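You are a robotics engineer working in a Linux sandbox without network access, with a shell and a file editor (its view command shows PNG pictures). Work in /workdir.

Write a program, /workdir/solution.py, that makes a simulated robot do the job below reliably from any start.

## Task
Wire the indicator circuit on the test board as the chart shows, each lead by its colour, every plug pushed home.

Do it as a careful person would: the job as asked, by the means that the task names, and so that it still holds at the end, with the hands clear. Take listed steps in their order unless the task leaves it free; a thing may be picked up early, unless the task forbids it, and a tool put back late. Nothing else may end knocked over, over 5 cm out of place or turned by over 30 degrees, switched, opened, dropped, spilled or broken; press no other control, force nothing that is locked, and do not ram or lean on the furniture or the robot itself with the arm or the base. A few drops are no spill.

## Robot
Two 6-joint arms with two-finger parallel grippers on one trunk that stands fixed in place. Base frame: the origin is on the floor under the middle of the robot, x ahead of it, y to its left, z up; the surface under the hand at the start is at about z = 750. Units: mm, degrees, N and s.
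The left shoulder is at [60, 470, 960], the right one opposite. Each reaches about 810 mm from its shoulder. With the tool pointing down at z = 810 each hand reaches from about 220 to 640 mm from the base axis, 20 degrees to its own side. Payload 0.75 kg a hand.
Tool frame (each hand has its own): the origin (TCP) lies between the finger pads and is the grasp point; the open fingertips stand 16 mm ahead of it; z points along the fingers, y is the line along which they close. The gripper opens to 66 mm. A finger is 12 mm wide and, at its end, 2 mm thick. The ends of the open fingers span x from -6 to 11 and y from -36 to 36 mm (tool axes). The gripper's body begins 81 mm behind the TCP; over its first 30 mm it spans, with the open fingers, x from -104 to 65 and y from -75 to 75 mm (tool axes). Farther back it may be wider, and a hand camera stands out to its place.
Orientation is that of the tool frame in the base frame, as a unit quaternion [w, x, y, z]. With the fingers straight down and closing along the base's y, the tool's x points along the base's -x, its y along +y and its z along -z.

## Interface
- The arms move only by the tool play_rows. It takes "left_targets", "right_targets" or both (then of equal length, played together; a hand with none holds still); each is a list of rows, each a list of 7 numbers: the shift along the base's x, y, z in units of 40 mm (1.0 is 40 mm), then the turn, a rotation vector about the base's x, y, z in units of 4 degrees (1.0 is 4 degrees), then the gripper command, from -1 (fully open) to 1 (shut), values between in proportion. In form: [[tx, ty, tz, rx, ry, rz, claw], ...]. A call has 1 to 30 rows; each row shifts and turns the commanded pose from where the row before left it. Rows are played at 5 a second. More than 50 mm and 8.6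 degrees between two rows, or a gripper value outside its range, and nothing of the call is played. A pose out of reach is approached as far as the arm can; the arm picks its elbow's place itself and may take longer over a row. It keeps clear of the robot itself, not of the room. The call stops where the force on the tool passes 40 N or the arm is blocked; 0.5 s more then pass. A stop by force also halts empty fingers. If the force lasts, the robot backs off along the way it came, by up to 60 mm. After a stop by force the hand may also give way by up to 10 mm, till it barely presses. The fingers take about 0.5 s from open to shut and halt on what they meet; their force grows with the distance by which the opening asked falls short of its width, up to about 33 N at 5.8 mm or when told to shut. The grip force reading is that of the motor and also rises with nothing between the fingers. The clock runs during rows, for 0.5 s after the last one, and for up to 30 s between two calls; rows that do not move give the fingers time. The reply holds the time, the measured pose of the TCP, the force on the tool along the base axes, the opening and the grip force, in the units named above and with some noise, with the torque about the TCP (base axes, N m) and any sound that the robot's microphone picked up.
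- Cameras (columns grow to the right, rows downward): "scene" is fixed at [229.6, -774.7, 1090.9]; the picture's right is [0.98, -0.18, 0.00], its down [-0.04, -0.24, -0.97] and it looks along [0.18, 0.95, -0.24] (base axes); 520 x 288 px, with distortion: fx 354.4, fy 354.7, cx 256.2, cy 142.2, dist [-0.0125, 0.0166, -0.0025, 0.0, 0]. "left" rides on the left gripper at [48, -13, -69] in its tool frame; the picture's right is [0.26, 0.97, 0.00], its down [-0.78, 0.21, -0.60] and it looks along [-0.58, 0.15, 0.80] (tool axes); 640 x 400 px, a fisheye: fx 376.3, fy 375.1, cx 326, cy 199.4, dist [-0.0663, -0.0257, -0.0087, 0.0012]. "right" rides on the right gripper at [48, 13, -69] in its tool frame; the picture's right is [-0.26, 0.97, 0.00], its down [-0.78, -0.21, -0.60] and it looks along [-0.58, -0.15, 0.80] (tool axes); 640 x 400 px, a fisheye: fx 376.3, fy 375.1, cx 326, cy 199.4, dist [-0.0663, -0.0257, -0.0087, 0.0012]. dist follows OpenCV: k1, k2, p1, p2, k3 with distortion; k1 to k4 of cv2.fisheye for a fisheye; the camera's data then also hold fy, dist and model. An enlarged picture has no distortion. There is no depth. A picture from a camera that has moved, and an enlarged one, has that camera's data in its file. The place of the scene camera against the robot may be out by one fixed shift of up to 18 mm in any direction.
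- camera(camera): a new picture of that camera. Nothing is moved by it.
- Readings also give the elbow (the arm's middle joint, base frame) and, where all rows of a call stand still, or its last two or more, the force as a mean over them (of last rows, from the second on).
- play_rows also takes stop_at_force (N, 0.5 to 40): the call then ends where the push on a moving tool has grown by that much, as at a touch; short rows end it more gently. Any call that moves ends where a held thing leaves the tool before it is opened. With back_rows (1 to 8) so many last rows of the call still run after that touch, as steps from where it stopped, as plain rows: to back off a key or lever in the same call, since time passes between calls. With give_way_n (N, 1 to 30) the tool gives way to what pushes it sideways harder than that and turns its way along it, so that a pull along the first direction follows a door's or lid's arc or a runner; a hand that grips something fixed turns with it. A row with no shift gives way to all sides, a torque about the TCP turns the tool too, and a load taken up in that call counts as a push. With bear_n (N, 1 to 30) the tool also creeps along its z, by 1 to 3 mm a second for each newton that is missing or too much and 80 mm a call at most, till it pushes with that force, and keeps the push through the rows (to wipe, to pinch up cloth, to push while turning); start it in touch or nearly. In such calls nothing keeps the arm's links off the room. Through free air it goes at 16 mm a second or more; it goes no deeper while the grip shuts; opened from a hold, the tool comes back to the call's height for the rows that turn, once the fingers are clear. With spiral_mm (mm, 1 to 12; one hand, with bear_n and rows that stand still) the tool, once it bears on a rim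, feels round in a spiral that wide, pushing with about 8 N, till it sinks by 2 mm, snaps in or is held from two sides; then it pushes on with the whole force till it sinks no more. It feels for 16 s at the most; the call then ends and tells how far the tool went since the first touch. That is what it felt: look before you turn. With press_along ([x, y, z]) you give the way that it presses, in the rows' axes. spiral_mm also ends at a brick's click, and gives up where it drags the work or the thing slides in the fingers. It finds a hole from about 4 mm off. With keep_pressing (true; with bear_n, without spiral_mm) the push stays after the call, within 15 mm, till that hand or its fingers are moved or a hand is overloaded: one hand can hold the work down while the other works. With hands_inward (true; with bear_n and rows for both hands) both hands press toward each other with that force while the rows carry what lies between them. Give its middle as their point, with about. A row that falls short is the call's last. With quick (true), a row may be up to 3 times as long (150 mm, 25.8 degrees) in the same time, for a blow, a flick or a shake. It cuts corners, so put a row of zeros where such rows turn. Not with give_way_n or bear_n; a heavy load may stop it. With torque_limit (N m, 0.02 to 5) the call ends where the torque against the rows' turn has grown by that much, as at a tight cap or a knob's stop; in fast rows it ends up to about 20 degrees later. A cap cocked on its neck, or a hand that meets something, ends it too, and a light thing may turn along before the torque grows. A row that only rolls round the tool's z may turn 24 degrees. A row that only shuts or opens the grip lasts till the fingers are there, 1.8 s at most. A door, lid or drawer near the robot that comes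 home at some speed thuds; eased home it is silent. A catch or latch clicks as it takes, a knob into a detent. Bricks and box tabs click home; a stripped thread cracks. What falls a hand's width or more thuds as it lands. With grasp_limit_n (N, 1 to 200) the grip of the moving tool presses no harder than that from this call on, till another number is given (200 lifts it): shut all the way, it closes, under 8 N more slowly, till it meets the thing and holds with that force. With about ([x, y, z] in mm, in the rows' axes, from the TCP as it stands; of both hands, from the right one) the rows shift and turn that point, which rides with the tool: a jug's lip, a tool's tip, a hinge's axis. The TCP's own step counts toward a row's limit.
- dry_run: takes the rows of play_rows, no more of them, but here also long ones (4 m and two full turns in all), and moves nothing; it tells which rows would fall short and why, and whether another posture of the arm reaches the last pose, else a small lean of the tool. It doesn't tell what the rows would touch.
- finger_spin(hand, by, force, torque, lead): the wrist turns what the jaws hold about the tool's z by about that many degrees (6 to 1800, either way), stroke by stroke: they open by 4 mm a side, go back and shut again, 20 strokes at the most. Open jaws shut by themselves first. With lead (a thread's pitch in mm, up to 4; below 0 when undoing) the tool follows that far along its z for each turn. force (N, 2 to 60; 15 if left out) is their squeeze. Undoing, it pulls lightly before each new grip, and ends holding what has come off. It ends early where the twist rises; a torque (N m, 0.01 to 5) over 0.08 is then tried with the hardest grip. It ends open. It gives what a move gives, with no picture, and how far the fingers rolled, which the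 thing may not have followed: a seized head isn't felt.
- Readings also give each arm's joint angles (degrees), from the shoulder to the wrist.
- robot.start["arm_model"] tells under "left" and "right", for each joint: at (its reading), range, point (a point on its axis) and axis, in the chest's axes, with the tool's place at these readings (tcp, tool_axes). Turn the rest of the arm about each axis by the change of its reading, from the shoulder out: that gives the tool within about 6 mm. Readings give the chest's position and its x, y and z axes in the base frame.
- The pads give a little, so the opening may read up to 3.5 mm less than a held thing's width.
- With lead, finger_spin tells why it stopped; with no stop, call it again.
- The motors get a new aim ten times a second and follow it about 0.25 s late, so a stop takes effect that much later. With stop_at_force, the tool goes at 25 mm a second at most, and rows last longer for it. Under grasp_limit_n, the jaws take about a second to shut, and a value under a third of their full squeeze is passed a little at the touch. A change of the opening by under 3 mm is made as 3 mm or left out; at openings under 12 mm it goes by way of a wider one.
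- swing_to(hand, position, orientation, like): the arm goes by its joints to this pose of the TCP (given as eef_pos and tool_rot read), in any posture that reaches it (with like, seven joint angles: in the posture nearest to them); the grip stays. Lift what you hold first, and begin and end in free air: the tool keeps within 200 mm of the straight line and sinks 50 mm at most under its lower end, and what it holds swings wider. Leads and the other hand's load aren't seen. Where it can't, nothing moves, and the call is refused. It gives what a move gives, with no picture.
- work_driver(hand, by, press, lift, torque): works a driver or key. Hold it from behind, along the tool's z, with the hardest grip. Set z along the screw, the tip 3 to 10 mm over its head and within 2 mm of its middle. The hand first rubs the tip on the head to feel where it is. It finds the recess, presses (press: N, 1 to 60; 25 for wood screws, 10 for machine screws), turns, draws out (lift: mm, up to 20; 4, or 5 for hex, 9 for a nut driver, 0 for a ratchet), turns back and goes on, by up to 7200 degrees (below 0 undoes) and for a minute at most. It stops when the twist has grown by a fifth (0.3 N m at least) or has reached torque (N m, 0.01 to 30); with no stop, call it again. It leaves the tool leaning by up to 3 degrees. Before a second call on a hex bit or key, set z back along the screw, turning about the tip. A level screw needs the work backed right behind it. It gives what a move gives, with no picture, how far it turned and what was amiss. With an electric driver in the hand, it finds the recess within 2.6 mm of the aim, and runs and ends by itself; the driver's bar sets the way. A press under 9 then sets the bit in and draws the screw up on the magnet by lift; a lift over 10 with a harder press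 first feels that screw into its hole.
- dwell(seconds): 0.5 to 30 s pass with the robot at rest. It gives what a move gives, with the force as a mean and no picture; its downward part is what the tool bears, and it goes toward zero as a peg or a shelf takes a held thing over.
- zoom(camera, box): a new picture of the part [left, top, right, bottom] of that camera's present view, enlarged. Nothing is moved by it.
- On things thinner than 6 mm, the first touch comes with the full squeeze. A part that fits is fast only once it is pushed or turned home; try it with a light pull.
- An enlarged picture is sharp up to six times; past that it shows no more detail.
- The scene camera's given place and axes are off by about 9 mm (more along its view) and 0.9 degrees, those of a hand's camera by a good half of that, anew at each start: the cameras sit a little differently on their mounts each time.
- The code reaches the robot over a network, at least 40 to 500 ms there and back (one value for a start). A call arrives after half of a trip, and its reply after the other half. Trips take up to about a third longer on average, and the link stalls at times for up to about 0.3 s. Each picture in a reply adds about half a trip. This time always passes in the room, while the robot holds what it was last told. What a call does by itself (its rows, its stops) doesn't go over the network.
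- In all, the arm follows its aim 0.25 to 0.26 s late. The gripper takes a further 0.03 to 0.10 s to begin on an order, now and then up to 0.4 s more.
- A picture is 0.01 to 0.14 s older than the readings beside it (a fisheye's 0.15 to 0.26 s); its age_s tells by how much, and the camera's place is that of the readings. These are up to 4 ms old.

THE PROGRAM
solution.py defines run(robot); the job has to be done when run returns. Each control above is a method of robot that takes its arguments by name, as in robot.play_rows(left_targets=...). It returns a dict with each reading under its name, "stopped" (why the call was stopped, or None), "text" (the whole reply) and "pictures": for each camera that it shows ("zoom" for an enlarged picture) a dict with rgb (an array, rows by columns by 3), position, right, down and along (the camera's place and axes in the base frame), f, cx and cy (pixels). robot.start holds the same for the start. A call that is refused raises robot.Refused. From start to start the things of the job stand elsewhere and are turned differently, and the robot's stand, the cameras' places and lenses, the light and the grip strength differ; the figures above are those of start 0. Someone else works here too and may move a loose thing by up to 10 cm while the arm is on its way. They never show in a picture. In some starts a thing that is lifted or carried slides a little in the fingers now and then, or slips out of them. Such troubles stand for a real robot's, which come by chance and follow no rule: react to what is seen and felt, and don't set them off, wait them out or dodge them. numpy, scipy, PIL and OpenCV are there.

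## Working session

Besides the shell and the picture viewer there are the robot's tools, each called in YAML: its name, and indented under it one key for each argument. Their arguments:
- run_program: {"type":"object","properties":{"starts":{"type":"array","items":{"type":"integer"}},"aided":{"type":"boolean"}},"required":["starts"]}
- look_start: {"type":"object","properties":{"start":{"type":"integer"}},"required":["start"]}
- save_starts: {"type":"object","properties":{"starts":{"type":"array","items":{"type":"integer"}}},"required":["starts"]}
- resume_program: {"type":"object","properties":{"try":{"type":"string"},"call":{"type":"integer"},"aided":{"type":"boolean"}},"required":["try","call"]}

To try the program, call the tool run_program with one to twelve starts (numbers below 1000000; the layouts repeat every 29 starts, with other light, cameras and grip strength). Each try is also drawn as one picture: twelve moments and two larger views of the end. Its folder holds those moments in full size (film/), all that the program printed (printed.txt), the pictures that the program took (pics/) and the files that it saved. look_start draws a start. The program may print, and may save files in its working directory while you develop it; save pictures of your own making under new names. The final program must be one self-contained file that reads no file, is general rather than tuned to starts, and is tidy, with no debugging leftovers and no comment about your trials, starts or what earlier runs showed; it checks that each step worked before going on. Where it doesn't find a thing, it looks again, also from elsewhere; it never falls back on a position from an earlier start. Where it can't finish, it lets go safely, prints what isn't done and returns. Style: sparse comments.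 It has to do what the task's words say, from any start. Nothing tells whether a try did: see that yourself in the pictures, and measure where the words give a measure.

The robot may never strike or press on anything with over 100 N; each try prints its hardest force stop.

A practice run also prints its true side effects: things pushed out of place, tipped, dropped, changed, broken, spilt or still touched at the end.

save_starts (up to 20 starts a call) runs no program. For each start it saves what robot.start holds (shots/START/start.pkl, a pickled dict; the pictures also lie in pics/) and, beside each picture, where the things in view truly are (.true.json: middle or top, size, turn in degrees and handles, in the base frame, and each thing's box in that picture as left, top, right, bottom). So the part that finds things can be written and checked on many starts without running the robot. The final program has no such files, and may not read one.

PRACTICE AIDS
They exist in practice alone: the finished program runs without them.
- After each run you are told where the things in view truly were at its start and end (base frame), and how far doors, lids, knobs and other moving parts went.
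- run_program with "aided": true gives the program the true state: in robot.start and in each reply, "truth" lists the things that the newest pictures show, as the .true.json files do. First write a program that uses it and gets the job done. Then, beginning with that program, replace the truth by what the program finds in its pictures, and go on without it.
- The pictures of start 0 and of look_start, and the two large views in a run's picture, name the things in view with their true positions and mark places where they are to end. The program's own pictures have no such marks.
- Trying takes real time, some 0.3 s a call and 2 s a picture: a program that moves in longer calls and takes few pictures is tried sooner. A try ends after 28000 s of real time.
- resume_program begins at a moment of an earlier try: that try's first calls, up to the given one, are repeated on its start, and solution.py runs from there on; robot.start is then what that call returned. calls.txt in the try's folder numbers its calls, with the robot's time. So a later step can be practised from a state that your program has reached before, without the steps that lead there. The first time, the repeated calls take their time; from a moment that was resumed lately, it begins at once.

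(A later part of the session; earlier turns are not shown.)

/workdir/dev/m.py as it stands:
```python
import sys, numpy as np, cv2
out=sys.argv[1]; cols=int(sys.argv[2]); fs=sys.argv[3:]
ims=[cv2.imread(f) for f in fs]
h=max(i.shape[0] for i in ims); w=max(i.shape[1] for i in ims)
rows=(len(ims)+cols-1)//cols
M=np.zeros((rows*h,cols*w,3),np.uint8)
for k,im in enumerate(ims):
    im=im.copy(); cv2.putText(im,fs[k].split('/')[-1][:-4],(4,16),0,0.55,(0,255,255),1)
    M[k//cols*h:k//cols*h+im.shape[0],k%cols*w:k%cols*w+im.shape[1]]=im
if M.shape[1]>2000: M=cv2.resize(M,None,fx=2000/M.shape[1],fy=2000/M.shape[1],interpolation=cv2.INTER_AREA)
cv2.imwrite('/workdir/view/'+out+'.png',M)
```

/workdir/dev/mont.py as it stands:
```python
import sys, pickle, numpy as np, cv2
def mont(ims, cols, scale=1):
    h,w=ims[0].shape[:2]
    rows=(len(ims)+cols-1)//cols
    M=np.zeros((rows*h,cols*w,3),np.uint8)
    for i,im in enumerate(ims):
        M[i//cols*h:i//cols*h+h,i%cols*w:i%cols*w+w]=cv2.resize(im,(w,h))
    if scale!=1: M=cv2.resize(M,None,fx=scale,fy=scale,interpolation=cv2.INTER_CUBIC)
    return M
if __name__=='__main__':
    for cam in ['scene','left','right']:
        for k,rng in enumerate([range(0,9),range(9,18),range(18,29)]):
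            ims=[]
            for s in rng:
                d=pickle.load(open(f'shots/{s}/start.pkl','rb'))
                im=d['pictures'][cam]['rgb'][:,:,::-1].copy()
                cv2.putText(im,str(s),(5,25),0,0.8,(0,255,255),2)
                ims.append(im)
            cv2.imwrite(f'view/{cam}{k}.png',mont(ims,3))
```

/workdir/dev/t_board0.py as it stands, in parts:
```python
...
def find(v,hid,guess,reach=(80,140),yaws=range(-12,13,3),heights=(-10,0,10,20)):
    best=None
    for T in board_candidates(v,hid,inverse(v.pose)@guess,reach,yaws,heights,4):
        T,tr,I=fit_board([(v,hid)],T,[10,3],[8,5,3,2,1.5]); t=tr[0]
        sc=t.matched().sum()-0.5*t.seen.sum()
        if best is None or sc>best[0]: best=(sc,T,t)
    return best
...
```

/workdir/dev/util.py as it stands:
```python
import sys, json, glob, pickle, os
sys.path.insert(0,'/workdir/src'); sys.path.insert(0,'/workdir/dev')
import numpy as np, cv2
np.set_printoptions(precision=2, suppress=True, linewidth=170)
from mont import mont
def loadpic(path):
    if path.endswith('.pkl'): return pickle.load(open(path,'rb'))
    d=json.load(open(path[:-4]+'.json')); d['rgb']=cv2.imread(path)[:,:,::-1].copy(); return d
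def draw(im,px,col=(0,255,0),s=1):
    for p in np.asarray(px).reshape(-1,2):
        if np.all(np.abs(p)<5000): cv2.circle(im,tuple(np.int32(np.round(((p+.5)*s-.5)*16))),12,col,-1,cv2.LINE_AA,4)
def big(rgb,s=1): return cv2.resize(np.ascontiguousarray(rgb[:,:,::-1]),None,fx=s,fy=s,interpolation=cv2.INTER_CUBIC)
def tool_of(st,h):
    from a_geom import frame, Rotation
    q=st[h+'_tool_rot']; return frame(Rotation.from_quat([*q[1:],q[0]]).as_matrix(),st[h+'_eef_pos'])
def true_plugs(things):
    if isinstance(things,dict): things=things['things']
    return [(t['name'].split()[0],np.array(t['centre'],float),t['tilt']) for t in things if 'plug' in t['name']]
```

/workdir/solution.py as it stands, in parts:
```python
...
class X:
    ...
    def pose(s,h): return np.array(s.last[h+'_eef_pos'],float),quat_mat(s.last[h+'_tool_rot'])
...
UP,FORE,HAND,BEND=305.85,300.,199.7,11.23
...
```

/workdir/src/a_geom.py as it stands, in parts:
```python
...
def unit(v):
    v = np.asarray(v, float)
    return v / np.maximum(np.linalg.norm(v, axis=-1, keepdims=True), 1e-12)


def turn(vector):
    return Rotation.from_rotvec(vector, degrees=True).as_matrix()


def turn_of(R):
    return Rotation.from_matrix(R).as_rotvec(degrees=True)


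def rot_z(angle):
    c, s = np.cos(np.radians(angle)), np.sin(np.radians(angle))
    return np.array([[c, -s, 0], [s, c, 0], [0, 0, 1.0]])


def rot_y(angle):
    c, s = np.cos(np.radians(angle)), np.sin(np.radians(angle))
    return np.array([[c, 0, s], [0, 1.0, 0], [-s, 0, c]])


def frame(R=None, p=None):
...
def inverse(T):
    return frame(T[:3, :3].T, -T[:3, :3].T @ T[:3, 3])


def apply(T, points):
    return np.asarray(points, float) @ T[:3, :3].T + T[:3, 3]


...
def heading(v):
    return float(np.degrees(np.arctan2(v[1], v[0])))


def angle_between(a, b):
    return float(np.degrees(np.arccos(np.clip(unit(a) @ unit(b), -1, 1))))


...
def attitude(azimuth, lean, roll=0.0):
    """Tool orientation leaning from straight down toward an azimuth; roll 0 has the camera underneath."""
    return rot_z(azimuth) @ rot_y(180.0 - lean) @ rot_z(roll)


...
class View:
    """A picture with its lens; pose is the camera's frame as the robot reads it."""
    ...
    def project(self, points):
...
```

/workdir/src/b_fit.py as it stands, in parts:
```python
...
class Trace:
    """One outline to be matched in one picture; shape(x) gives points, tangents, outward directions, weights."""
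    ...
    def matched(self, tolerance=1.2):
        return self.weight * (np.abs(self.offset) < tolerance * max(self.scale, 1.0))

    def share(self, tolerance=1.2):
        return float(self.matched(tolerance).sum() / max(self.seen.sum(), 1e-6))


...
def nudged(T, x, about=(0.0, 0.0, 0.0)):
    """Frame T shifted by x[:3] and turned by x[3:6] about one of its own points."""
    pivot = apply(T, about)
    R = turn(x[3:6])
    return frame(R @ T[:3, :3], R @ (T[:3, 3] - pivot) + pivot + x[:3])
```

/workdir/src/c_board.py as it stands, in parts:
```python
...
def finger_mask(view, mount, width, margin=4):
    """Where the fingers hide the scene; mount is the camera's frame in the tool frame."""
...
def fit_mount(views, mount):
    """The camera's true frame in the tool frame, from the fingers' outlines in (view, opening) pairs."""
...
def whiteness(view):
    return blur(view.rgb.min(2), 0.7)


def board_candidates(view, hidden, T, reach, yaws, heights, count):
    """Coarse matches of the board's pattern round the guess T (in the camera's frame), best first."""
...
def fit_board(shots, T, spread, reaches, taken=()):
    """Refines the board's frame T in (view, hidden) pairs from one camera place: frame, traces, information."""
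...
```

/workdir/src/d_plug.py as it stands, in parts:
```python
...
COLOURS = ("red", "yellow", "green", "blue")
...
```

```bash
cd /workdir && cat > src/e_kin.py <<'E'
from d_plug import *

# ---------------------------------------------------------------- arm kinematics

UPPER_ARM, FOREARM, HAND, BEND = 305.85, 300.0, 199.7, 11.23
LOWEST = np.array([-175.0, -104.0, 2.0, -175.0, -105.0, -175.0])
HIGHEST = np.array([175.0, 70.0, 178.0, 175.0, 126.0, 175.0])


def shoulder_of(side):
    return np.array([60.0, -470.0 * side, 960.0])


def chain(side, q):
    """Elbow, wrist and tool frame at joint angles q; side is 1 for the right arm, -1 for the left."""
    base = rot_z(side * q[0])
    forearm = base @ rot_y(q[1] + q[2])
    R = forearm @ rot_z(side * q[3]) @ rot_y(q[4]) @ rot_z(side * q[5])
    elbow = shoulder_of(side) + UPPER_ARM * (base @ rot_y(q[1] + BEND))[:, 2]
    wrist = elbow + FOREARM * forearm[:, 2]
    return elbow, wrist, frame(R, wrist + HAND * R[:, 2])


def joints_for(side, T):
    """Joint angles that give tool frame T, elbow up and wrist bent forward; the arm is stretched if T is too far."""
    w = T[:3, 3] - HAND * T[:3, 2] - shoulder_of(side)
    span = np.clip(np.linalg.norm(w), 60.0, UPPER_ARM + FOREARM - 0.01)
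    pitch = angle_between(UP, w)
    upper = np.degrees(np.arccos((UPPER_ARM ** 2 + span ** 2 - FOREARM ** 2) / (2 * UPPER_ARM * span)))
    lower = np.degrees(np.arccos((FOREARM ** 2 + span ** 2 - UPPER_ARM ** 2) / (2 * FOREARM * span)))
    M = (rot_z(heading(w)) @ rot_y(pitch + lower)).T @ T[:3, :3]
    return np.array([side * heading(w), pitch - upper - BEND, upper + lower + BEND, side * heading(M[:, 2]),
                     angle_between(UP, M[:, 2]), side * heading([-M[2, 0], M[2, 1]])])
E
cat > dev/build.py <<'E'
import sys,glob,re
# build.py [last_part_letter] [experiment file]
last=sys.argv[1] if len(sys.argv)>1 else 'z'
out=[]
for f in sorted(glob.glob('/workdir/src/?_*.py')):
    if f.split('/')[-1][0]<=last:
        t=re.sub(r'^from [a-z]_\w+ import \*\n+','',open(f).read(),flags=re.M)
        out.append(t.strip('\n'))
for f in sys.argv[2:]: out.append(open(f).read().strip('\n'))
open('/workdir/solution.py','w').write('\n\n\n'.join(out)+'\n')
E
cat > dev/layouts.py <<'E'
from util import *; from e_kin import *; from t_board0 import find
L={}
for s in range(29):
    th=json.load(open(f'shots/{s}/pics/000_scene.true.json'))['things']
    for c in ('left','right'):
        for t in json.load(open(f'shots/{s}/pics/000_{c}.true.json'))['things']:
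            if not any(t['name']==u['name'] and t['centre']==u['centre'] for u in th): th.append(t)
    P={}
    for c in COLOURS:
        ends=np.array([t for t in th if t['name']==c+' lead'][0]['corners'],float)
        ps=sorted([np.array(t['centre'],float) for t in th if t['name']==c+' plug'],key=lambda p:-p[1])
        P[c]=[(p,unit(p-ends[np.linalg.norm(ends-p,axis=1).argmin()])) for p in ps]
    d=pickle.load(open(f'shots/{s}/start.pkl','rb')); Bs=[]
    for h in ('left','right'):
        v=View(d['pictures'][h]); w=d[h+'_gripper_width']
        M,sh=fit_mount([(v,w)],inverse(tool_of(d,h))@v.pose); hid=finger_mask(v,M,w)
        v.pose=tool_of(d,h)@M
        sc,T,t=find(v,hid,frame(turn([0,2.5,0]),[520,0,790])); B=v.pose@T; Bs.append([*B[:2,3],heading(B[:3,0])])
    L[s]=dict(plugs=P,board=np.mean(Bs,0))
    print(s,L[s]['board'].round(0),' '.join(c[0]+''.join(f'({p[0]:.0f},{p[1]:.0f},{heading(a):.0f})' for p,a in P[c]) for c in COLOURS))
pickle.dump(L,open('dev/L.pkl','wb'))
E
python3 dev/layouts.py
```

```text
0 [497. -36.  -2.] r(369,161,88)(354,-197,-92) y(256,130,90)(262,-228,-90) g(336,190,88)(308,-167,-95) b(377,258,100)(440,-95,-80)
1 [497.  13.  -0.] r(377,237,92)(373,-121,-90) y(368,311,78)(290,-39,-102) g(301,154,90)(289,-204,-92) b(416,153,95)(436,-205,-85)
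2 [488.  49.   0.] r(481,375,77)(400,26,-102) y(266,242,88)(257,-116,-92) g(335,309,90)(336,-49,-90) b(379,275,90)(387,-83,-90)
3 [505.  28.  -1.] r(408,281,88)(392,-71,-95) y(298,294,88)(286,-64,-92) g(359,141,105)(373,-205,-95) b(377,241,100)(434,-108,-83)
4 [512. -33.   1.] r(386,172,90)(386,-186,-90) y(288,105,90)(292,-253,-90) g(288,193,98)(329,-162,-85) b(429,106,92)(446,-252,-85)
5 [522. -37.  -1.] r(453,190,90)(456,-168,-90) y(374,168,77)(287,-178,-105) g(299,160,95)(357,-197,-90) b(469,95,80)(402,-256,-103)
6 [520. -34.  -1.] r(411,239,88)(384,-109,-110) y(280,116,90)(283,-242,-90) g(332,114,90)(335,-243,-90) b(427,124,88)(384,-227,-100)
7 [516. -51.  -3.] r(494,240,73)(396,-105,-105) y(282,222,90)(276,-136,-90) g(323,107,100)(382,-246,-80) b(342,218,105)(442,-126,-75)
8 [502. -32.   1.] r(472,199,90)(473,-159,-90) y(334,275,80)(271,-77,-100) g(457,125,72)(329,-210,-111) b(387,156,90)(440,-199,-83)
9 [489. -43.  -4.] r(327,221,100)(390,-131,-80) y(272,182,88)(259,-176,-92) g(319,141,90)(324,-217,-88) b(405,100,85)(366,-255,-98)
10 [500. -26.   3.] r(453,272,80)(389,-81,-100) y(285,168,88)(265,-189,-92) g(355,174,88)(340,-183,-92) b(392,279,97)(462,-72,-83)
11 [497.  31.  -4.] r(454,192,90)(450,-165,-92) y(259,230,92)(272,-128,-88) g(314,171,90)(318,-187,-90) b(415,250,90)(420,-108,-88)
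12 [521. -31.  -5.] r(383,200,90)(388,-158,-90) y(266,117,90)(254,-241,-92) g(315,102,88)(293,-255,-95) b(438,150,92)(446,-208,-90)
13 [506. -26.   3.] r(386,198,85)(355,-158,-95) y(298,221,90)(290,-137,-92) g(318,135,85)(282,-221,-95) b(466,244,85)(428,-112,-95)
14 [510.  61.  -1.] r(404,324,88)(397,-34,-92) y(295,295,85)(263,-61,-95) g(331,221,90)(330,-137,-90) b(450,334,92)(455,-24,-90)
15 [499. -11.   0.] r(474,124,72)(385,-223,-105) y(273,178,88)(264,-180,-90) g(340,135,88)(325,-223,-92) b(413,180,97)(466,-174,-83)
16 [516. -32.   1.] r(360,263,100)(409,-92,-83) y(289,184,90)(283,-174,-90) g(417,187,72)(322,-160,-102) b(446,199,90)(447,-159,-90)
17 [501. -86.  -4.] r(389,237,90)(386,-121,-90) y(268,136,90)(265,-221,-90) g(427,135,97)(470,-220,-83) b(378,124,92)(391,-234,-88)
18 [514. -64.   1.] r(383,107,90)(383,-250,-90) y(280,159,90)(281,-199,-88) g(301,83,92)(307,-275,-90) b(355,181,103)(431,-168,-77)
19 [509. -40.  -1.] r(355,186,88)(356,-172,-90) y(409,222,72)(290,-112,-108) g(466,90,75)(374,-256,-105) b(473,268,85)(445,-89,-92)
20 [510. -32.  -1.] r(416,234,88)(403,-120,-95) y(269,101,95)(293,-256,-85) g(307,138,97)(350,-217,-82) b(361,177,108)(460,-164,-72)
21 [507. -37.  -1.] r(375,228,95)(344,-129,-108) y(276,159,92)(286,-199,-90) g(375,116,88)(351,-230,-103) b(441,182,85)(412,-175,-95)
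22 [ 513. -114.   -3.] r(512,137,72)(403,-204,-108) y(364,87,78)(281,-261,-105) g(407,160,80)(345,-193,-100) b(470,137,90)(467,-221,-92)
23 [508. -30.   2.] r(407,232,90)(399,-125,-92) y(263,270,95)(290,-87,-85) g(346,149,83)(301,-206,-97) b(472,117,83)(430,-238,-95)
24 [ 504. -124.   -3.] r(361,16,90)(363,-342,-90) y(285,49,90)(274,-309,-92) g(366,87,83)(316,-267,-98) b(454,63,92)(475,-295,-88)
25 [500. -41.   0.] r(456,129,88)(449,-229,-92) y(264,191,95)(293,-166,-85) g(349,127,92)(360,-231,-90) b(362,226,108)(462,-118,-75)
26 [519. -86.   1.] r(360,137,92)(375,-222,-85) y(268,147,95)(290,-210,-85) g(344,68,110)(466,-271,-70) b(405,65,83)(369,-292,-95)
27 [505.  52.  -5.] r(476,251,85)(454,-106,-92) y(262,232,95)(364,-114,-72) g(318,244,95)(310,-113,-80) b(342,318,105)(427,-30,-75)
28 [509. -80.   1.] r(443,176,80)(390,-178,-95) y(457,73,77)(360,-269,-105) g(318,128,90)(320,-230,-90) b(387,79,92)(435,-278,-88)
```

```bash
cd /workdir && cat > dev/xarm.py <<'E'
import pickle
np.set_printoptions(precision=2, suppress=True, linewidth=160)
class XA:
    def __init__(s,rig,h):
        s.rig=rig; s.h=h; s.side=1 if h=='right' else -1; s.grip=-1.0; s.cmd=s.pose()
    def pose(s):
        st=s.rig.last; q=st[s.h+'_tool_rot']; return frame(Rotation.from_quat([*q[1:],q[0]]).as_matrix(),st[s.h+'_eef_pos'])
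    def q(s): return np.delete(np.array(s.rig.last[s.h+'_joint angles'],float),2)
    def play(s,Ts,still=0,**k):
        rows=[]
        for T in Ts:
            rows.append([*map(float,(T[:3,3]-s.cmd[:3,3])/40),*map(float,turn_of(T[:3,:3]@s.cmd[:3,:3].T)/4),s.grip]); s.cmd=T
        rows+=[[0,0,0,0,0,0,s.grip]]*still
        for i in range(0,len(rows),30):
            s.rig.last=s.rig.r.play_rows(**{s.h+'_targets':rows[i:i+30]},**k)
            if s.rig.last['stopped']: print('STOP',s.rig.last['stopped']); s.cmd=s.pose(); break
    def swing(s,T,still=1):
        a,b=joints_for(s.side,s.cmd),joints_for(s.side,T)
        n=int(max(np.abs(a-b).max()/4,np.linalg.norm(T[:3,3]-s.cmd[:3,3])/25,1))+1
        s.play([chain(s.side,a+(b-a)*t)[2] for t in np.linspace(0,1,n+1)[1:]],still)
    def line(s,T,step=25,still=1,**k):
        d=T[:3,3]-s.cmd[:3,3]; w=turn_of(T[:3,:3]@s.cmd[:3,:3].T); n=int(max(np.linalg.norm(d)/step,np.linalg.norm(w)/6))+1
        s.play([frame(turn(w*t)@s.cmd[:3,:3],s.cmd[:3,3]+d*t) for t in np.linspace(0,1,n+1)[1:]],still,**k)
    def shot(s,name=None,box=None,cam=None):
        cam=cam or s.h; r=s.rig.r.camera(camera=cam) if box is None else s.rig.r.zoom(camera=cam,box=[int(b) for b in box])
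        p=r['pictures'][cam if box is None else 'zoom']; s.truth=r.get('truth')
        if name:
            d=dict(p); d['state']={k:v for k,v in s.rig.last.items() if k not in('pictures','text')}; d['truth']=r.get('truth'); d['cmd']=s.cmd
            pickle.dump(d,open(name+'.pkl','wb')); cv2.imwrite(name+'.png',p['rgb'][:,:,::-1])
        return View(p)
class XR:
    def __init__(s,r): s.r=r; s.last=r.start; s.L=XA(s,'left'); s.R=XA(s,'right')
def xfind(v,hid,guess,reach=(80,140),yaws=range(-12,13,3),heights=(-10,0,10,20)):
    best=None
    for T in board_candidates(v,hid,inverse(v.pose)@guess,reach,yaws,heights,4):
        T,tr,I=fit_board([(v,hid)],T,[10,3],[8,5,3,2,1.5]); t=tr[0]
        sc=t.matched().sum()-0.5*t.seen.sum()
        if best is None or sc>best[0]: best=(sc,T,t)
    return best
E
cat > dev/e6.py <<'E'
def run(robot):
    x=XR(robot); v=View(robot.start['pictures']['right']); M=inverse(x.R.pose())@v.pose
    c=(v.pose@xfind(v,finger_mask(v,M,66),frame(turn([0,2.5,0]),[520,0,790]))[1])[:3,3]
    for a,o in ((x.R,x.L),(x.L,x.R)):
        s=a.side; o.swing(frame(attitude(0,0),[260,s*330,1050]))
        P=[(-120,-130,950,0,0,0),(-100,-30,1000,0,-15,0),(-60,-120,900,0,-20,0),(-110,-190,1010,-30*0,-15,0),
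           (-70,-200,900,-70,38,180),(-70,-120,930,-60,38,180),(-60,-60,900,-60,30,180),(-90,-140,980,-75,30,180),
           (-20,-150,880,0,45,0),(-15,-60,880,15,48,0),(-15,0,880,20,48,0),(-15,-110,870,10,52,0),(-50,-100,900,-20,20,0),(-40,-20,930,30,0,0)]
        for i,(dx,dy,z,az,lean,roll) in enumerate(P):
            y=c[1]+s*dy
            if s<0: y=max(y,-10)
            T=frame(attitude(s*az,lean,roll),[c[0]+dx,y,z]); q=joints_for(s,T)
            if np.any(q<LOWEST+3) or np.any(q>HIGHEST-3) or np.linalg.norm(chain(s,q)[2][:3,3]-T[:3,3])>1 or q[2]<25: print('skip',a.h,i,q); continue
            a.swing(T,2); a.shot(f'{a.h[0]}{i:02d}')
        a.swing(frame(attitude(0,0),[260,-s*330,1050]))
E
python3 dev/build.py e dev/xarm.py dev/e6.py && python3 -c "
import solution"
```

```text
(no output)
```

run_program:
  starts: [0,1,2,3,4,14]

```text
start 0: the program ran to its end; ended at 89 s after 48 calls; force stops 0; side effects: none; picture: runs/009_start0/film.png
truly, at the start (base frame, mm): red lead middle [376.0, -19.0, 753.0]; red plug middle [369.0, 161.0, 756.0], turned 7.0 degrees; red plug middle [354.0, -197.0, 756.0], turned -10.0 degrees; yellow lead middle [274.0, -49.0, 753.0]; yellow plug middle [256.0, 130.0, 756.0], turned 8.0 degrees; yellow plug middle [262.0, -228.0, 756.0], turned -7.0 degrees; blue lead middle [423.0, 84.0, 753.0]; blue plug middle [377.0, 258.0, 756.0], turned 17.0 degrees; blue plug middle [440.0, -95.0, 756.0], turned 2.0 degrees; green lead middle [337.0, 10.0, 753.0]; green plug middle [336.0, 190.0, 756.0], turned 4.0 degrees; green plug middle [308.0, -167.0, 756.0], turned -11.0 degrees
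truly, at the end (base frame, mm): red lead middle [376.0, -19.0, 753.0]; red plug middle [369.0, 161.0, 756.0], turned 7.0 degrees; red plug middle [354.0, -197.0, 756.0], turned -10.0 degrees; yellow lead middle [274.0, -49.0, 753.0]; yellow plug middle [256.0, 130.0, 756.0], turned 8.0 degrees; yellow plug middle [262.0, -228.0, 756.0], turned -7.0 degrees; blue lead middle [423.0, 84.0, 753.0]; blue plug middle [377.0, 258.0, 756.0], turned 17.0 degrees; blue plug middle [440.0, -95.0, 756.0], turned 2.0 degrees; green lead middle [337.0, 10.0, 753.0]; green plug middle [336.0, 190.0, 756.0], turned 4.0 degrees; green plug middle [308.0, -167.0, 756.0], turned -11.0 degrees
skip right 1 [ 44.51  50.69  22.08  11.81 117.55  49.04]
skip left 1 [ 50.42  57.94  11.89  13.21 119.2   55.98]
skip left 2 [ 41.42  66.52  11.89  14.59 116.11  46.2 ]
skip left 5 [ 58.23  66.38  11.89 -37.29 116.45 -74.47]
skip left 6 [ 58.48  68.45  11.89 -28.37 112.36 -69.55]
skip left 7 [ 55.35  60.02  11.89 -27.8  125.22 -62.46]
skip left 13 [ 49.84  63.32  11.89  -0.   104.79  19.84]

start 1: the program ran to its end; ended at 91 s after 52 calls; force stops 0; side effects: none; picture: runs/009_start1/film.png
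truly, at the start (base frame, mm): red lead middle [390.0, 57.0, 753.0]; red plug middle [377.0, 237.0, 756.0], turned 11.0 degrees; red plug middle [373.0, -121.0, 756.0], turned -8.0 degrees; yellow lead middle [343.0, 132.0, 753.0]; yellow plug middle [368.0, 311.0, 756.0], turned -5.0 degrees; yellow plug middle [290.0, -39.0, 756.0], turned -22.0 degrees; blue lead middle [441.0, -25.0, 753.0]; blue plug middle [416.0, 153.0, 756.0], turned 11.0 degrees; blue plug middle [436.0, -205.0, 756.0], turned -6.0 degrees; green lead middle [331.0, -25.0, 754.0]; green plug middle [301.0, 154.0, 756.0], turned 5.0 degrees; green plug middle [289.0, -204.0, 756.0], turned -3.0 degrees
truly, at the end (base frame, mm): red lead middle [390.0, 57.0, 753.0]; red plug middle [377.0, 237.0, 756.0], turned 11.0 degrees; red plug middle [373.0, -121.0, 756.0], turned -8.0 degrees; yellow lead middle [343.0, 132.0, 753.0]; yellow plug middle [368.0, 311.0, 756.0], turned -5.0 degrees; yellow plug middle [290.0, -39.0, 756.0], turned -22.0 degrees; blue lead middle [441.0, -25.0, 753.0]; blue plug middle [416.0, 153.0, 756.0], turned 11.0 degrees; blue plug middle [436.0, -205.0, 756.0], turned -6.0 degrees; green lead middle [331.0, -25.0, 754.0]; green plug middle [301.0, 154.0, 756.0], turned 5.0 degrees; green plug middle [289.0, -204.0, 756.0], turned -3.0 degrees
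skip right 1 [ 49.22  56.95  11.89  13.14 120.42  54.98]
skip right 6 [ 57.23  67.78  11.89 -28.73 112.36 -71.06]
skip right 13 [ 49.24  62.76  11.89  -0.   105.35  19.24]
skip left 1 [ 48.21  56.55  11.89  13.01 121.02  54.02]
skip left 13 [ 48.26  62.47  11.89  -0.   105.65  18.26]

start 2: the program ran to its end; ended at 87 s after 48 calls; force stops 0; side effects: none; picture: runs/009_start2/film.png
truly, at the start (base frame, mm): red lead middle [462.0, 187.0, 753.0]; red plug middle [481.0, 375.0, 756.0], turned -9.0 degrees; red plug middle [400.0, 26.0, 756.0], turned -20.0 degrees; yellow lead middle [276.0, 63.0, 753.0]; yellow plug middle [266.0, 242.0, 756.0], turned 6.0 degrees; yellow plug middle [257.0, -116.0, 756.0], turned -9.0 degrees; blue lead middle [398.0, 96.0, 753.0]; blue plug middle [379.0, 275.0, 756.0], turned 9.0 degrees; blue plug middle [387.0, -83.0, 756.0], turned -7.0 degrees; green lead middle [350.0, 131.0, 753.0]; green plug middle [335.0, 309.0, 756.0], turned 9.0 degrees; green plug middle [336.0, -49.0, 756.0], turned -7.0 degrees
truly, at the end (base frame, mm): red lead middle [462.0, 187.0, 753.0]; red plug middle [481.0, 375.0, 756.0], turned -9.0 degrees; red plug middle [400.0, 26.0, 756.0], turned -20.0 degrees; yellow lead middle [276.0, 63.0, 753.0]; yellow plug middle [266.0, 242.0, 756.0], turned 6.0 degrees; yellow plug middle [257.0, -116.0, 756.0], turned -9.0 degrees; blue lead middle [398.0, 96.0, 753.0]; blue plug middle [379.0, 275.0, 756.0], turned 9.0 degrees; blue plug middle [387.0, -83.0, 756.0], turned -7.0 degrees; green lead middle [350.0, 131.0, 753.0]; green plug middle [335.0, 309.0, 756.0], turned 9.0 degrees; green plug middle [336.0, -49.0, 756.0], turned -7.0 degrees
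skip right 1 [ 50.81  58.34  11.89  13.22 118.73  56.28]
skip right 2 [ 41.32  66.64  11.89  14.55 116.02  46.06]
skip right 5 [ 57.97  66.48  11.89 -37.31 116.21 -74.63]
skip right 6 [ 58.23  68.53  11.89 -28.4  112.17 -69.74]
skip right 7 [ 55.11  60.18  11.89 -27.82 124.96 -62.62]
skip right 13 [ 50.8   63.8   11.89  -0.   104.31  20.8 ]
skip left 1 [ 43.89  52.41  18.7   11.87 119.28  48.77]

start 3: the program ran to its end; ended at 98 s after 50 calls; force stops 0; side effects: none; picture: runs/009_start3/film.png
truly, at the start (base frame, mm): red lead middle [416.0, 104.0, 754.0]; red plug middle [408.0, 281.0, 756.0], turned 1.0 degrees; red plug middle [392.0, -71.0, 757.0], turned 23.0 degrees; yellow lead middle [307.0, 114.0, 753.0]; yellow plug middle [298.0, 294.0, 756.0], turned 5.0 degrees; yellow plug middle [286.0, -64.0, 756.0], turned -10.0 degrees; blue lead middle [421.0, 69.0, 753.0]; blue plug middle [377.0, 241.0, 756.0], turned 11.0 degrees; blue plug middle [434.0, -108.0, 756.0], turned 5.0 degrees; green lead middle [394.0, -31.0, 753.0]; green plug middle [359.0, 141.0, 756.0], turned 14.0 degrees; green plug middle [373.0, -205.0, 756.0], turned -7.0 degrees
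truly, at the end (base frame, mm): red lead middle [416.0, 104.0, 754.0]; red plug middle [408.0, 281.0, 756.0], turned 1.0 degrees; red plug middle [392.0, -71.0, 757.0], turned 23.0 degrees; yellow lead middle [307.0, 114.0, 753.0]; yellow plug middle [298.0, 294.0, 756.0], turned 5.0 degrees; yellow plug middle [286.0, -64.0, 756.0], turned -10.0 degrees; blue lead middle [421.0, 69.0, 753.0]; blue plug middle [377.0, 241.0, 756.0], turned 11.0 degrees; blue plug middle [434.0, -108.0, 756.0], turned 5.0 degrees; green lead middle [394.0, -31.0, 753.0]; green plug middle [359.0, 141.0, 756.0], turned 14.0 degrees; green plug middle [373.0, -205.0, 756.0], turned -7.0 degrees
skip right 1 [ 50.07  57.6   11.89  13.19 119.6   55.69]
skip right 2 [ 40.16  59.82  24.76  13.61 110.42  43.24]
skip right 6 [ 57.79  68.14  11.89 -28.56 112.31 -70.35]
skip right 13 [ 50.07  63.25  11.89  -0.   104.86  20.07]
skip left 1 [ 46.29  56.16  11.89  12.72 121.8   52.08]
skip left 13 [ 46.38  60.82  14.61  -0.   104.57  16.38]

start 4: the program ran to its end; ended at 106 s after 52 calls; force stops 0; side effects: none; picture: runs/009_start4/film.png
truly, at the start (base frame, mm): red lead middle [401.0, -7.0, 753.0]; red plug middle [386.0, 172.0, 756.0], turned 9.0 degrees; red plug middle [386.0, -186.0, 756.0], turned -7.0 degrees; yellow lead middle [298.0, -75.0, 753.0]; yellow plug middle [288.0, 105.0, 756.0], turned 6.0 degrees; yellow plug middle [292.0, -253.0, 756.0], turned -5.0 degrees; blue lead middle [452.0, -73.0, 753.0]; blue plug middle [429.0, 106.0, 756.0], turned 10.0 degrees; blue plug middle [446.0, -252.0, 756.0], turned -6.0 degrees; green lead middle [323.0, 18.0, 753.0]; green plug middle [288.0, 193.0, 756.0], turned 16.0 degrees; green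 plug middle [329.0, -162.0, 756.0], turned 0.0 degrees
truly, at the end (base frame, mm): red lead middle [401.0, -7.0, 753.0]; red plug middle [386.0, 172.0, 756.0], turned 9.0 degrees; red plug middle [386.0, -186.0, 756.0], turned -7.0 degrees; yellow lead middle [298.0, -75.0, 753.0]; yellow plug middle [288.0, 105.0, 756.0], turned 6.0 degrees; yellow plug middle [292.0, -253.0, 756.0], turned -5.0 degrees; blue lead middle [452.0, -73.0, 753.0]; blue plug middle [429.0, 106.0, 756.0], turned 10.0 degrees; blue plug middle [446.0, -252.0, 756.0], turned -6.0 degrees; green lead middle [323.0, 18.0, 753.0]; green plug middle [288.0, 193.0, 756.0], turned 16.0 degrees; green plug middle [329.0, -162.0, 756.0], turned 0.0 degrees
skip right 1 [ 45.7   55.93  11.89  12.64 122.14  51.5 ]
skip left 1 [ 50.6   57.81  11.89  13.26 119.29  56.19]
skip left 2 [ 40.81  66.3   11.89  14.46 116.47  45.61]
skip left 6 [ 58.23  68.26  11.89 -28.46 112.41 -69.88]
skip left 13 [ 50.13  63.26  11.89  -0.   104.85  20.13]

start 14: the program ran to its end; ended at 99 s after 48 calls; force stops 0; side effects: none; picture: runs/009_start14/film.png
truly, at the start (base frame, mm): red lead middle [415.0, 145.0, 753.0]; red plug middle [404.0, 324.0, 756.0], turned 8.0 degrees; red plug middle [397.0, -34.0, 756.0], turned -9.0 degrees; yellow lead middle [293.0, 116.0, 753.0]; yellow plug middle [295.0, 295.0, 756.0], turned 2.0 degrees; yellow plug middle [263.0, -61.0, 756.0], turned -13.0 degrees; blue lead middle [450.0, 155.0, 753.0]; blue plug middle [450.0, 334.0, 756.0], turned 11.0 degrees; blue plug middle [455.0, -24.0, 756.0], turned -11.0 degrees; green lead middle [345.0, 43.0, 753.0]; green plug middle [331.0, 221.0, 756.0], turned 9.0 degrees; green plug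 middle [330.0, -137.0, 756.0], turned -7.0 degrees
truly, at the end (base frame, mm): red lead middle [415.0, 145.0, 753.0]; red plug middle [404.0, 324.0, 756.0], turned 8.0 degrees; red plug middle [397.0, -34.0, 756.0], turned -9.0 degrees; yellow lead middle [293.0, 116.0, 753.0]; yellow plug middle [295.0, 295.0, 756.0], turned 2.0 degrees; yellow plug middle [263.0, -61.0, 756.0], turned -13.0 degrees; blue lead middle [450.0, 155.0, 753.0]; blue plug middle [450.0, 334.0, 756.0], turned 11.0 degrees; blue plug middle [455.0, -24.0, 756.0], turned -11.0 degrees; green lead middle [345.0, 43.0, 753.0]; green plug middle [331.0, 221.0, 756.0], turned 9.0 degrees; green plug middle [330.0, -137.0, 756.0], turned -7.0 degrees
skip right 1 [ 50.19  58.69  11.89  13.08 118.52  55.54]
skip right 2 [ 40.87  66.88  11.89  14.4  115.89  45.51]
skip right 5 [ 57.17  66.7   11.89 -37.38 115.57 -75.17]
skip right 6 [ 57.49  68.7   11.89 -28.51 111.67 -70.35]
skip right 7 [ 54.35  60.52  11.89 -27.92 124.33 -63.21]
skip right 13 [ 50.2   64.06  11.89  -0.   104.06  20.2 ]
skip left 1 [ 42.6   56.01  11.89  12.01 122.68  48.17]
```

```bash
cd /workdir && cat > dev/cal1.py <<'E'
from util import *; from e_kin import *; from t_board0 import find
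L=pickle.load(open('dev/L.pkl','rb')); D=[]
for s in (0,1,2,3,4,14):
    st=pickle.load(open(f'shots/{s}/start.pkl','rb'))
    for h in ('left','right'):
        fs=sorted(glob.glob(f'runs/009_start{s}/{h[0]}??.pkl')); ds=[loadpic(f) for f in fs]; vs=[View(d) for d in ds]
        M0=inverse(tool_of(ds[0]['state'],h))@vs[0].pose
        M,sh=fit_mount([(v,d['state'][h+'_gripper_width']) for v,d in zip(vs[:5],ds)],M0); hid=finger_mask(vs[0],M,66)
        for f,d,v in zip(fs,ds,vs):
            tool=v.pose@inverse(M0); v.pose=tool@M
            b=L[s]['board']; g=frame(turn([0,2.5,0])@rot_z(b[2]),[b[0],b[1],795])
            try: sc,T,t=find(v,hid,g,(30,30),(-4,0,4),(-16,-8,0,8,16))
            except Exception as e: print(f,'fail'); continue
            D.append(dict(s=s,h=h,f=f,T=T,M=M,M0=M0,tool=tool,share=t.share(),seen=t.seen.sum(),cmd=d['cmd']))
        print(s,h,round(sh,2),inverse(M0)@M[:,3],' '.join(f"{d['f'][-6:-4]}:{d['share']:.2f}/{d['seen']:.0f}" for d in D if d['s']==s and d['h']==h))
pickle.dump(D,open('dev/D.pkl','wb'))
E
python3 dev/cal1.py; python3 dev/m.py a 4 runs/009_start4/r??.png
```

```text
0 left 0.76 [-0.65  1.34 -1.72  1.  ] 00:0.84/210 03:0.90/140 04:0.94/104 08:0.63/270 09:0.64/331 10:0.60/317 11:0.67/424 12:0.73/297
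0 right 0.7 [  1.4    2.14 -10.29   1.  ] 00:0.82/184 02:0.78/156 03:0.97/105 04:0.83/50 05:0.94/145 06:0.71/154 07:0.78/195 08:0.56/240 09:0.70/424 10:0.66/373 11:0.71/384 12:0.75/263 13:0.67/310
1 left 0.87 [-2.68  4.49 -4.67  1.  ] 00:0.85/181 02:0.82/183 03:0.95/127 04:0.95/79 05:0.92/168 06:0.84/130 07:0.83/239 08:0.77/193 09:0.71/297 10:0.61/256 11:0.71/338 12:0.76/289
1 right 0.52 [-1.76  1.47  1.38  1.  ] 00:0.75/182 02:0.73/180 03:0.90/132 04:0.95/37 05:0.97/125 07:0.90/136 08:0.70/234 09:0.76/398 10:0.70/363 11:0.72/360 12:0.75/293
2 left 0.61 [ 1.95  6.58 10.48  1.  ] 00:0.84/186 02:0.67/182 03:0.95/128 04:0.81/204 05:0.73/307 06:0.68/236 07:0.81/320 08:0.52/85 09:0.18/42 10:0.21/113 11:0.11/91 12:0.78/190 13:0.74/342
2 right 0.51 [ 0.81 -2.29  2.61  1.  ] 00:0.78/187 03:0.99/119 04:0.85/46 08:0.54/176 09:0.53/295 10:0.54/260 11:0.42/314 12:0.72/264
3 left 0.87 [-2.22  0.67  9.23  1.  ] 00:0.84/178 02:0.82/178 03:0.94/130 04:0.82/50 05:0.94/148 06:0.82/131 07:0.92/176 08:0.81/158 09:0.77/288 10:0.61/255 11:0.74/269 12:0.77/255
3 right 0.64 [-0.27 -0.31 -0.12  1.  ] 00:0.82/179 03:1.00/113 04:0.87/125 05:0.82/214 07:0.85/239 08:0.86/192 09:0.85/291 10:0.81/236 11:0.70/342 12:0.67/271
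4 left 0.84 [ 1.94 -4.25 -1.09  1.  ] 00:0.85/194 03:0.90/138 04:0.96/51 05:0.95/137 07:0.96/139 08:0.82/248 09:0.66/351 10:0.61/353 11:0.73/319 12:0.79/328
4 right 0.49 [1.63 3.73 0.5  1.  ] 00:0.78/175 02:0.80/174 03:0.99/120 04:0.68/65 05:0.94/146 06:0.82/137 07:0.75/181 08:0.88/177 09:0.75/313 10:0.68/326 11:0.72/297 12:0.71/246 13:0.67/323
14 left 0.74 [0.97 1.95 1.29 1.  ] 00:0.85/184 02:0.65/170 03:0.90/136 04:0.79/139 05:0.74/212 06:0.83/162 07:0.79/273 08:0.95/84 09:0.61/183 10:0.68/147 11:0.72/196 12:0.73/229 13:0.75/336
14 right 0.57 [-3.74 -2.28 -4.79  1.  ] 00:0.80/207 03:0.96/134 04:0.90/77 08:0.86/133 09:0.86/240 10:0.82/235 11:0.80/268 12:0.79/246
```

View /workdir/view/a.png

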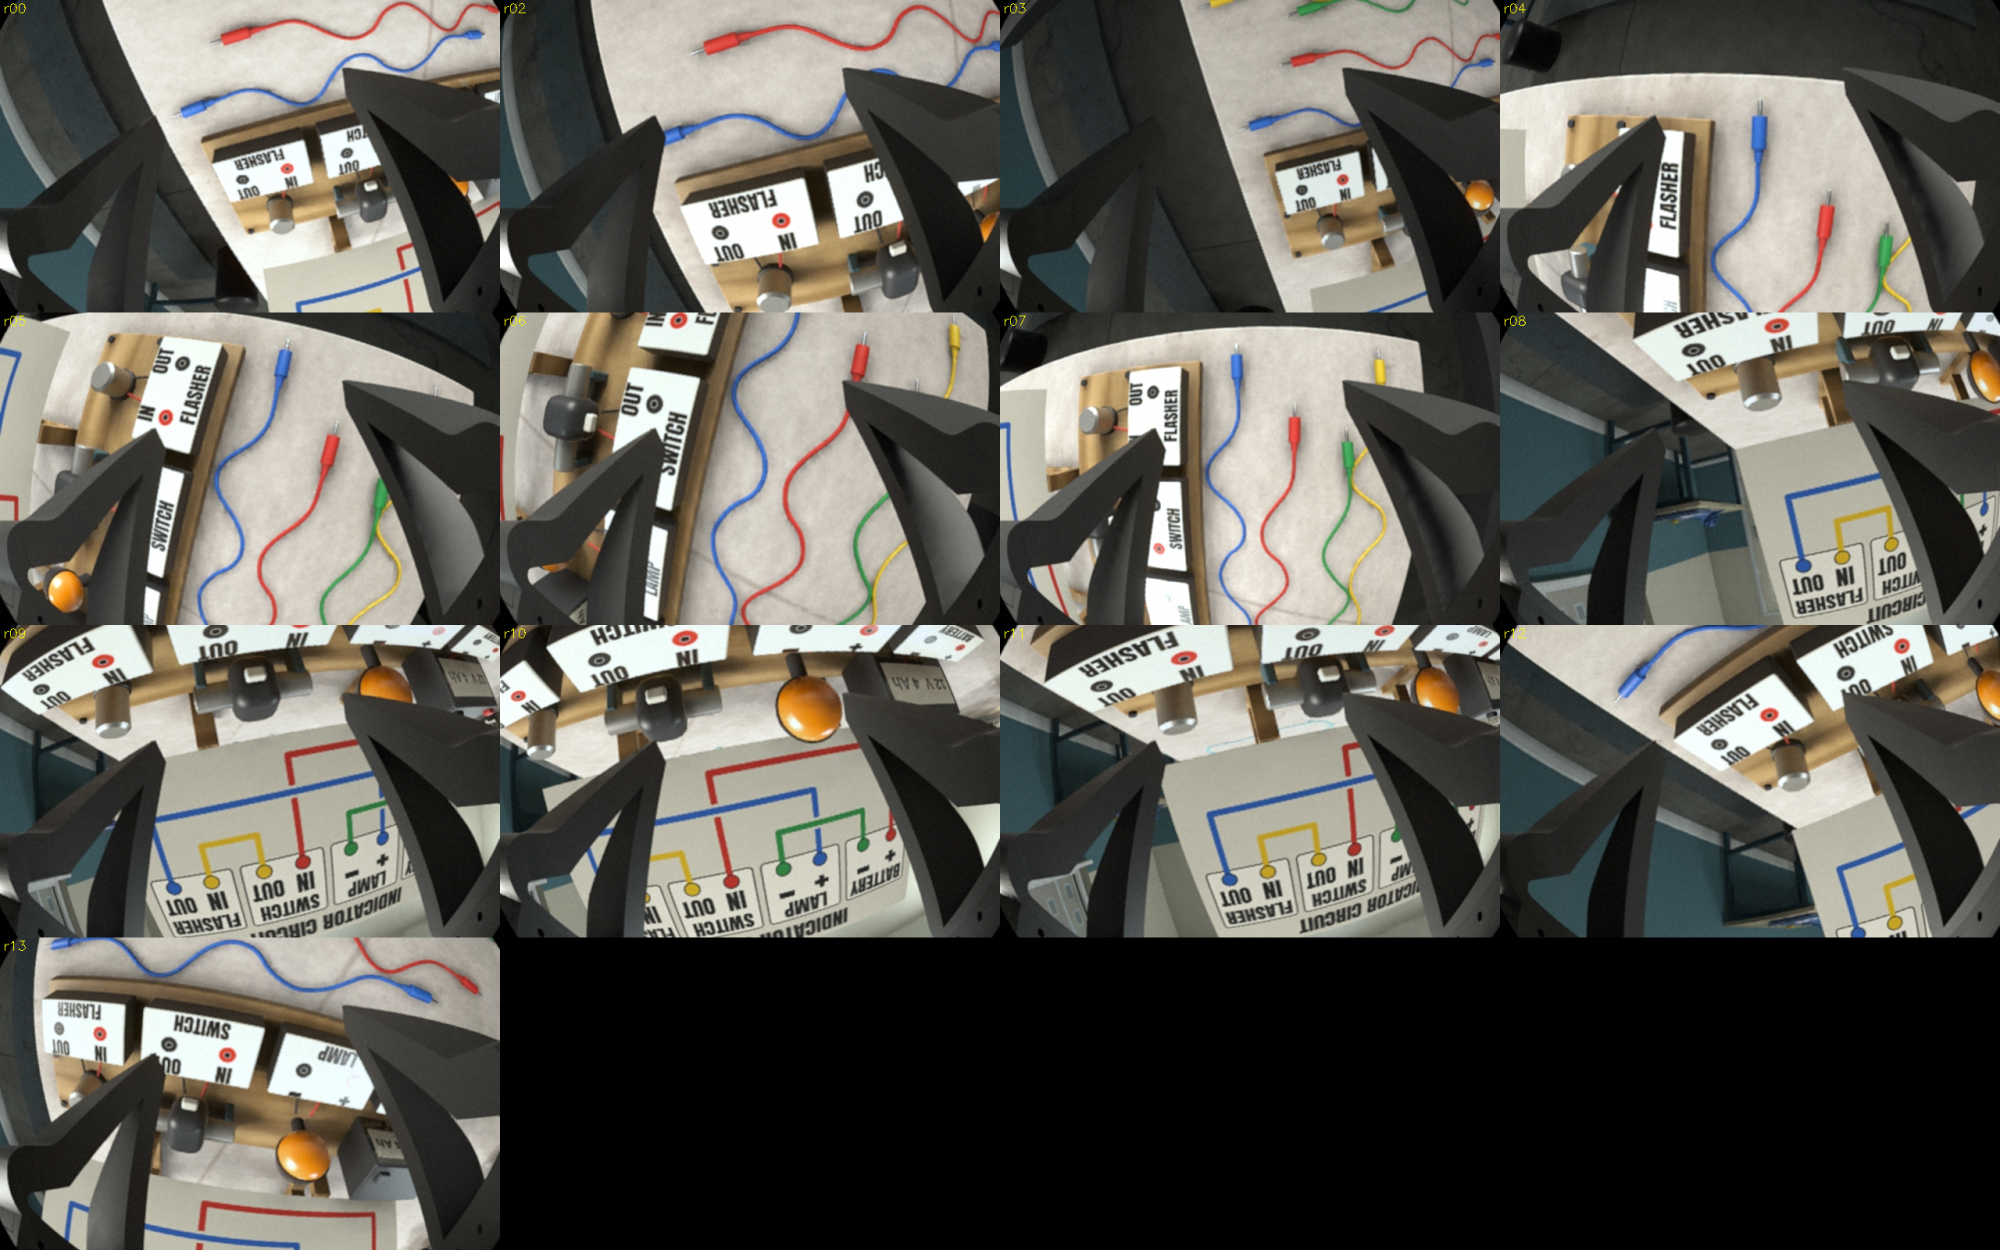

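```bash
cd /workdir && cat > dev/cal2.py <<'E'
from util import *; from e_kin import *
from calib_board import board_shape as bs
D=pickle.load(open('dev/D.pkl','rb'))
D=[d for d in D if d['share']>0.5 and d['seen']>150]
g=np.array([87.5,52.6,106,44,6.15,1,0.])
for d in D:
    d['v']=View(loadpic(d['f'])); d['img']=whiteness(d['v']); d['hid']=finger_mask(d['v'],d['M'],66)
sp=np.array([2,2,2,1e-3,.3,.5,1])
for it,reaches in enumerate(([6,4,3,2],[4,3,2,1.5],[3,2,1.5,1.2],[2,1.5,1.2])):
    A=np.zeros((7,7)); b=np.zeros(7); sh=[]; G=[]
    for d in D:
        T=d['T']; piv=SOCKETS[unit(apply(T,SOCKETS))[:,2].argmax()]
        tr=Trace(d['v'],d['img'],lambda x:bs(nudged(T,x,piv),g+x[6:]),0.15*np.percentile(d['img'],95),hidden=d['hid'])
        x,I=fit([tr],np.zeros(13),[10,10,10,3,3,3,*sp],reaches)
        d['T']=nudged(T,x,piv); sh.append(tr.share()); d['g']=g+x[6:]
        S=np.linalg.inv(np.linalg.inv(I)[6:,6:])
        if tr.share()>.7: A+=S; b+=S@x[6:]
    g=g+np.linalg.solve(A,b); print(g,np.percentile(sh,[10,50,90])); sp=sp*0.6
for s in (0,1,2,3,4,14):
  for h in ('left','right'): print(s,h,np.median([d['g'] for d in D if d['s']==s and d['h']==h],0))
ims=[]
for d in [d for d in D if d['s']==4 and d['h']=='right'][-5:-1]:
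    im=big(d['v'].rgb[:200],2); draw(im,d['v'].project(bs(d['T'],d['g'])[0]),s=2); ims.append(im)
cv2.imwrite('view/a.png',mont(ims,1))
E
python3 dev/cal2.py
```

```text
[ 87.39  52.35 103.01  44.     6.07   1.04  -0.26] [0.81 0.94 0.99]
[ 87.13  52.24 102.71  44.     6.06   1.04  -0.27] [0.81 0.94 1.  ]
[ 87.08  52.21 102.65  44.     6.06   1.03  -0.27] [0.81 0.94 0.99]
[ 87.08  52.2  102.65  44.     6.06   1.03  -0.28] [0.82 0.94 0.99]
0 left [ 87.1   52.   102.68  44.     6.08   1.01  -0.31]
0 right [ 87.38  52.23 102.62  44.     6.03   1.05  -0.24]
1 left [ 86.74  52.21 102.76  44.     6.05   1.02  -0.27]
1 right [ 87.17  52.31 102.58  44.     6.02   1.05  -0.31]
2 left [ 87.16  52.15 102.59  44.     6.09   1.02  -0.24]
2 right [ 86.98  52.16 102.69  44.     6.08   1.06  -0.3 ]
3 left [ 86.84  52.2  102.7   44.     6.06   1.02  -0.32]
3 right [ 86.99  52.16 102.66  44.     6.07   1.05  -0.24]
4 left [ 87.08  52.04 102.63  44.     6.08   1.02  -0.33]
4 right [ 87.39  52.2  102.48  44.     6.02   1.04  -0.27]
14 left [ 87.15  52.25 102.61  44.     6.04   1.04  -0.2 ]
14 right [ 86.94  52.02 102.6   44.     6.1    1.06  -0.31]
```

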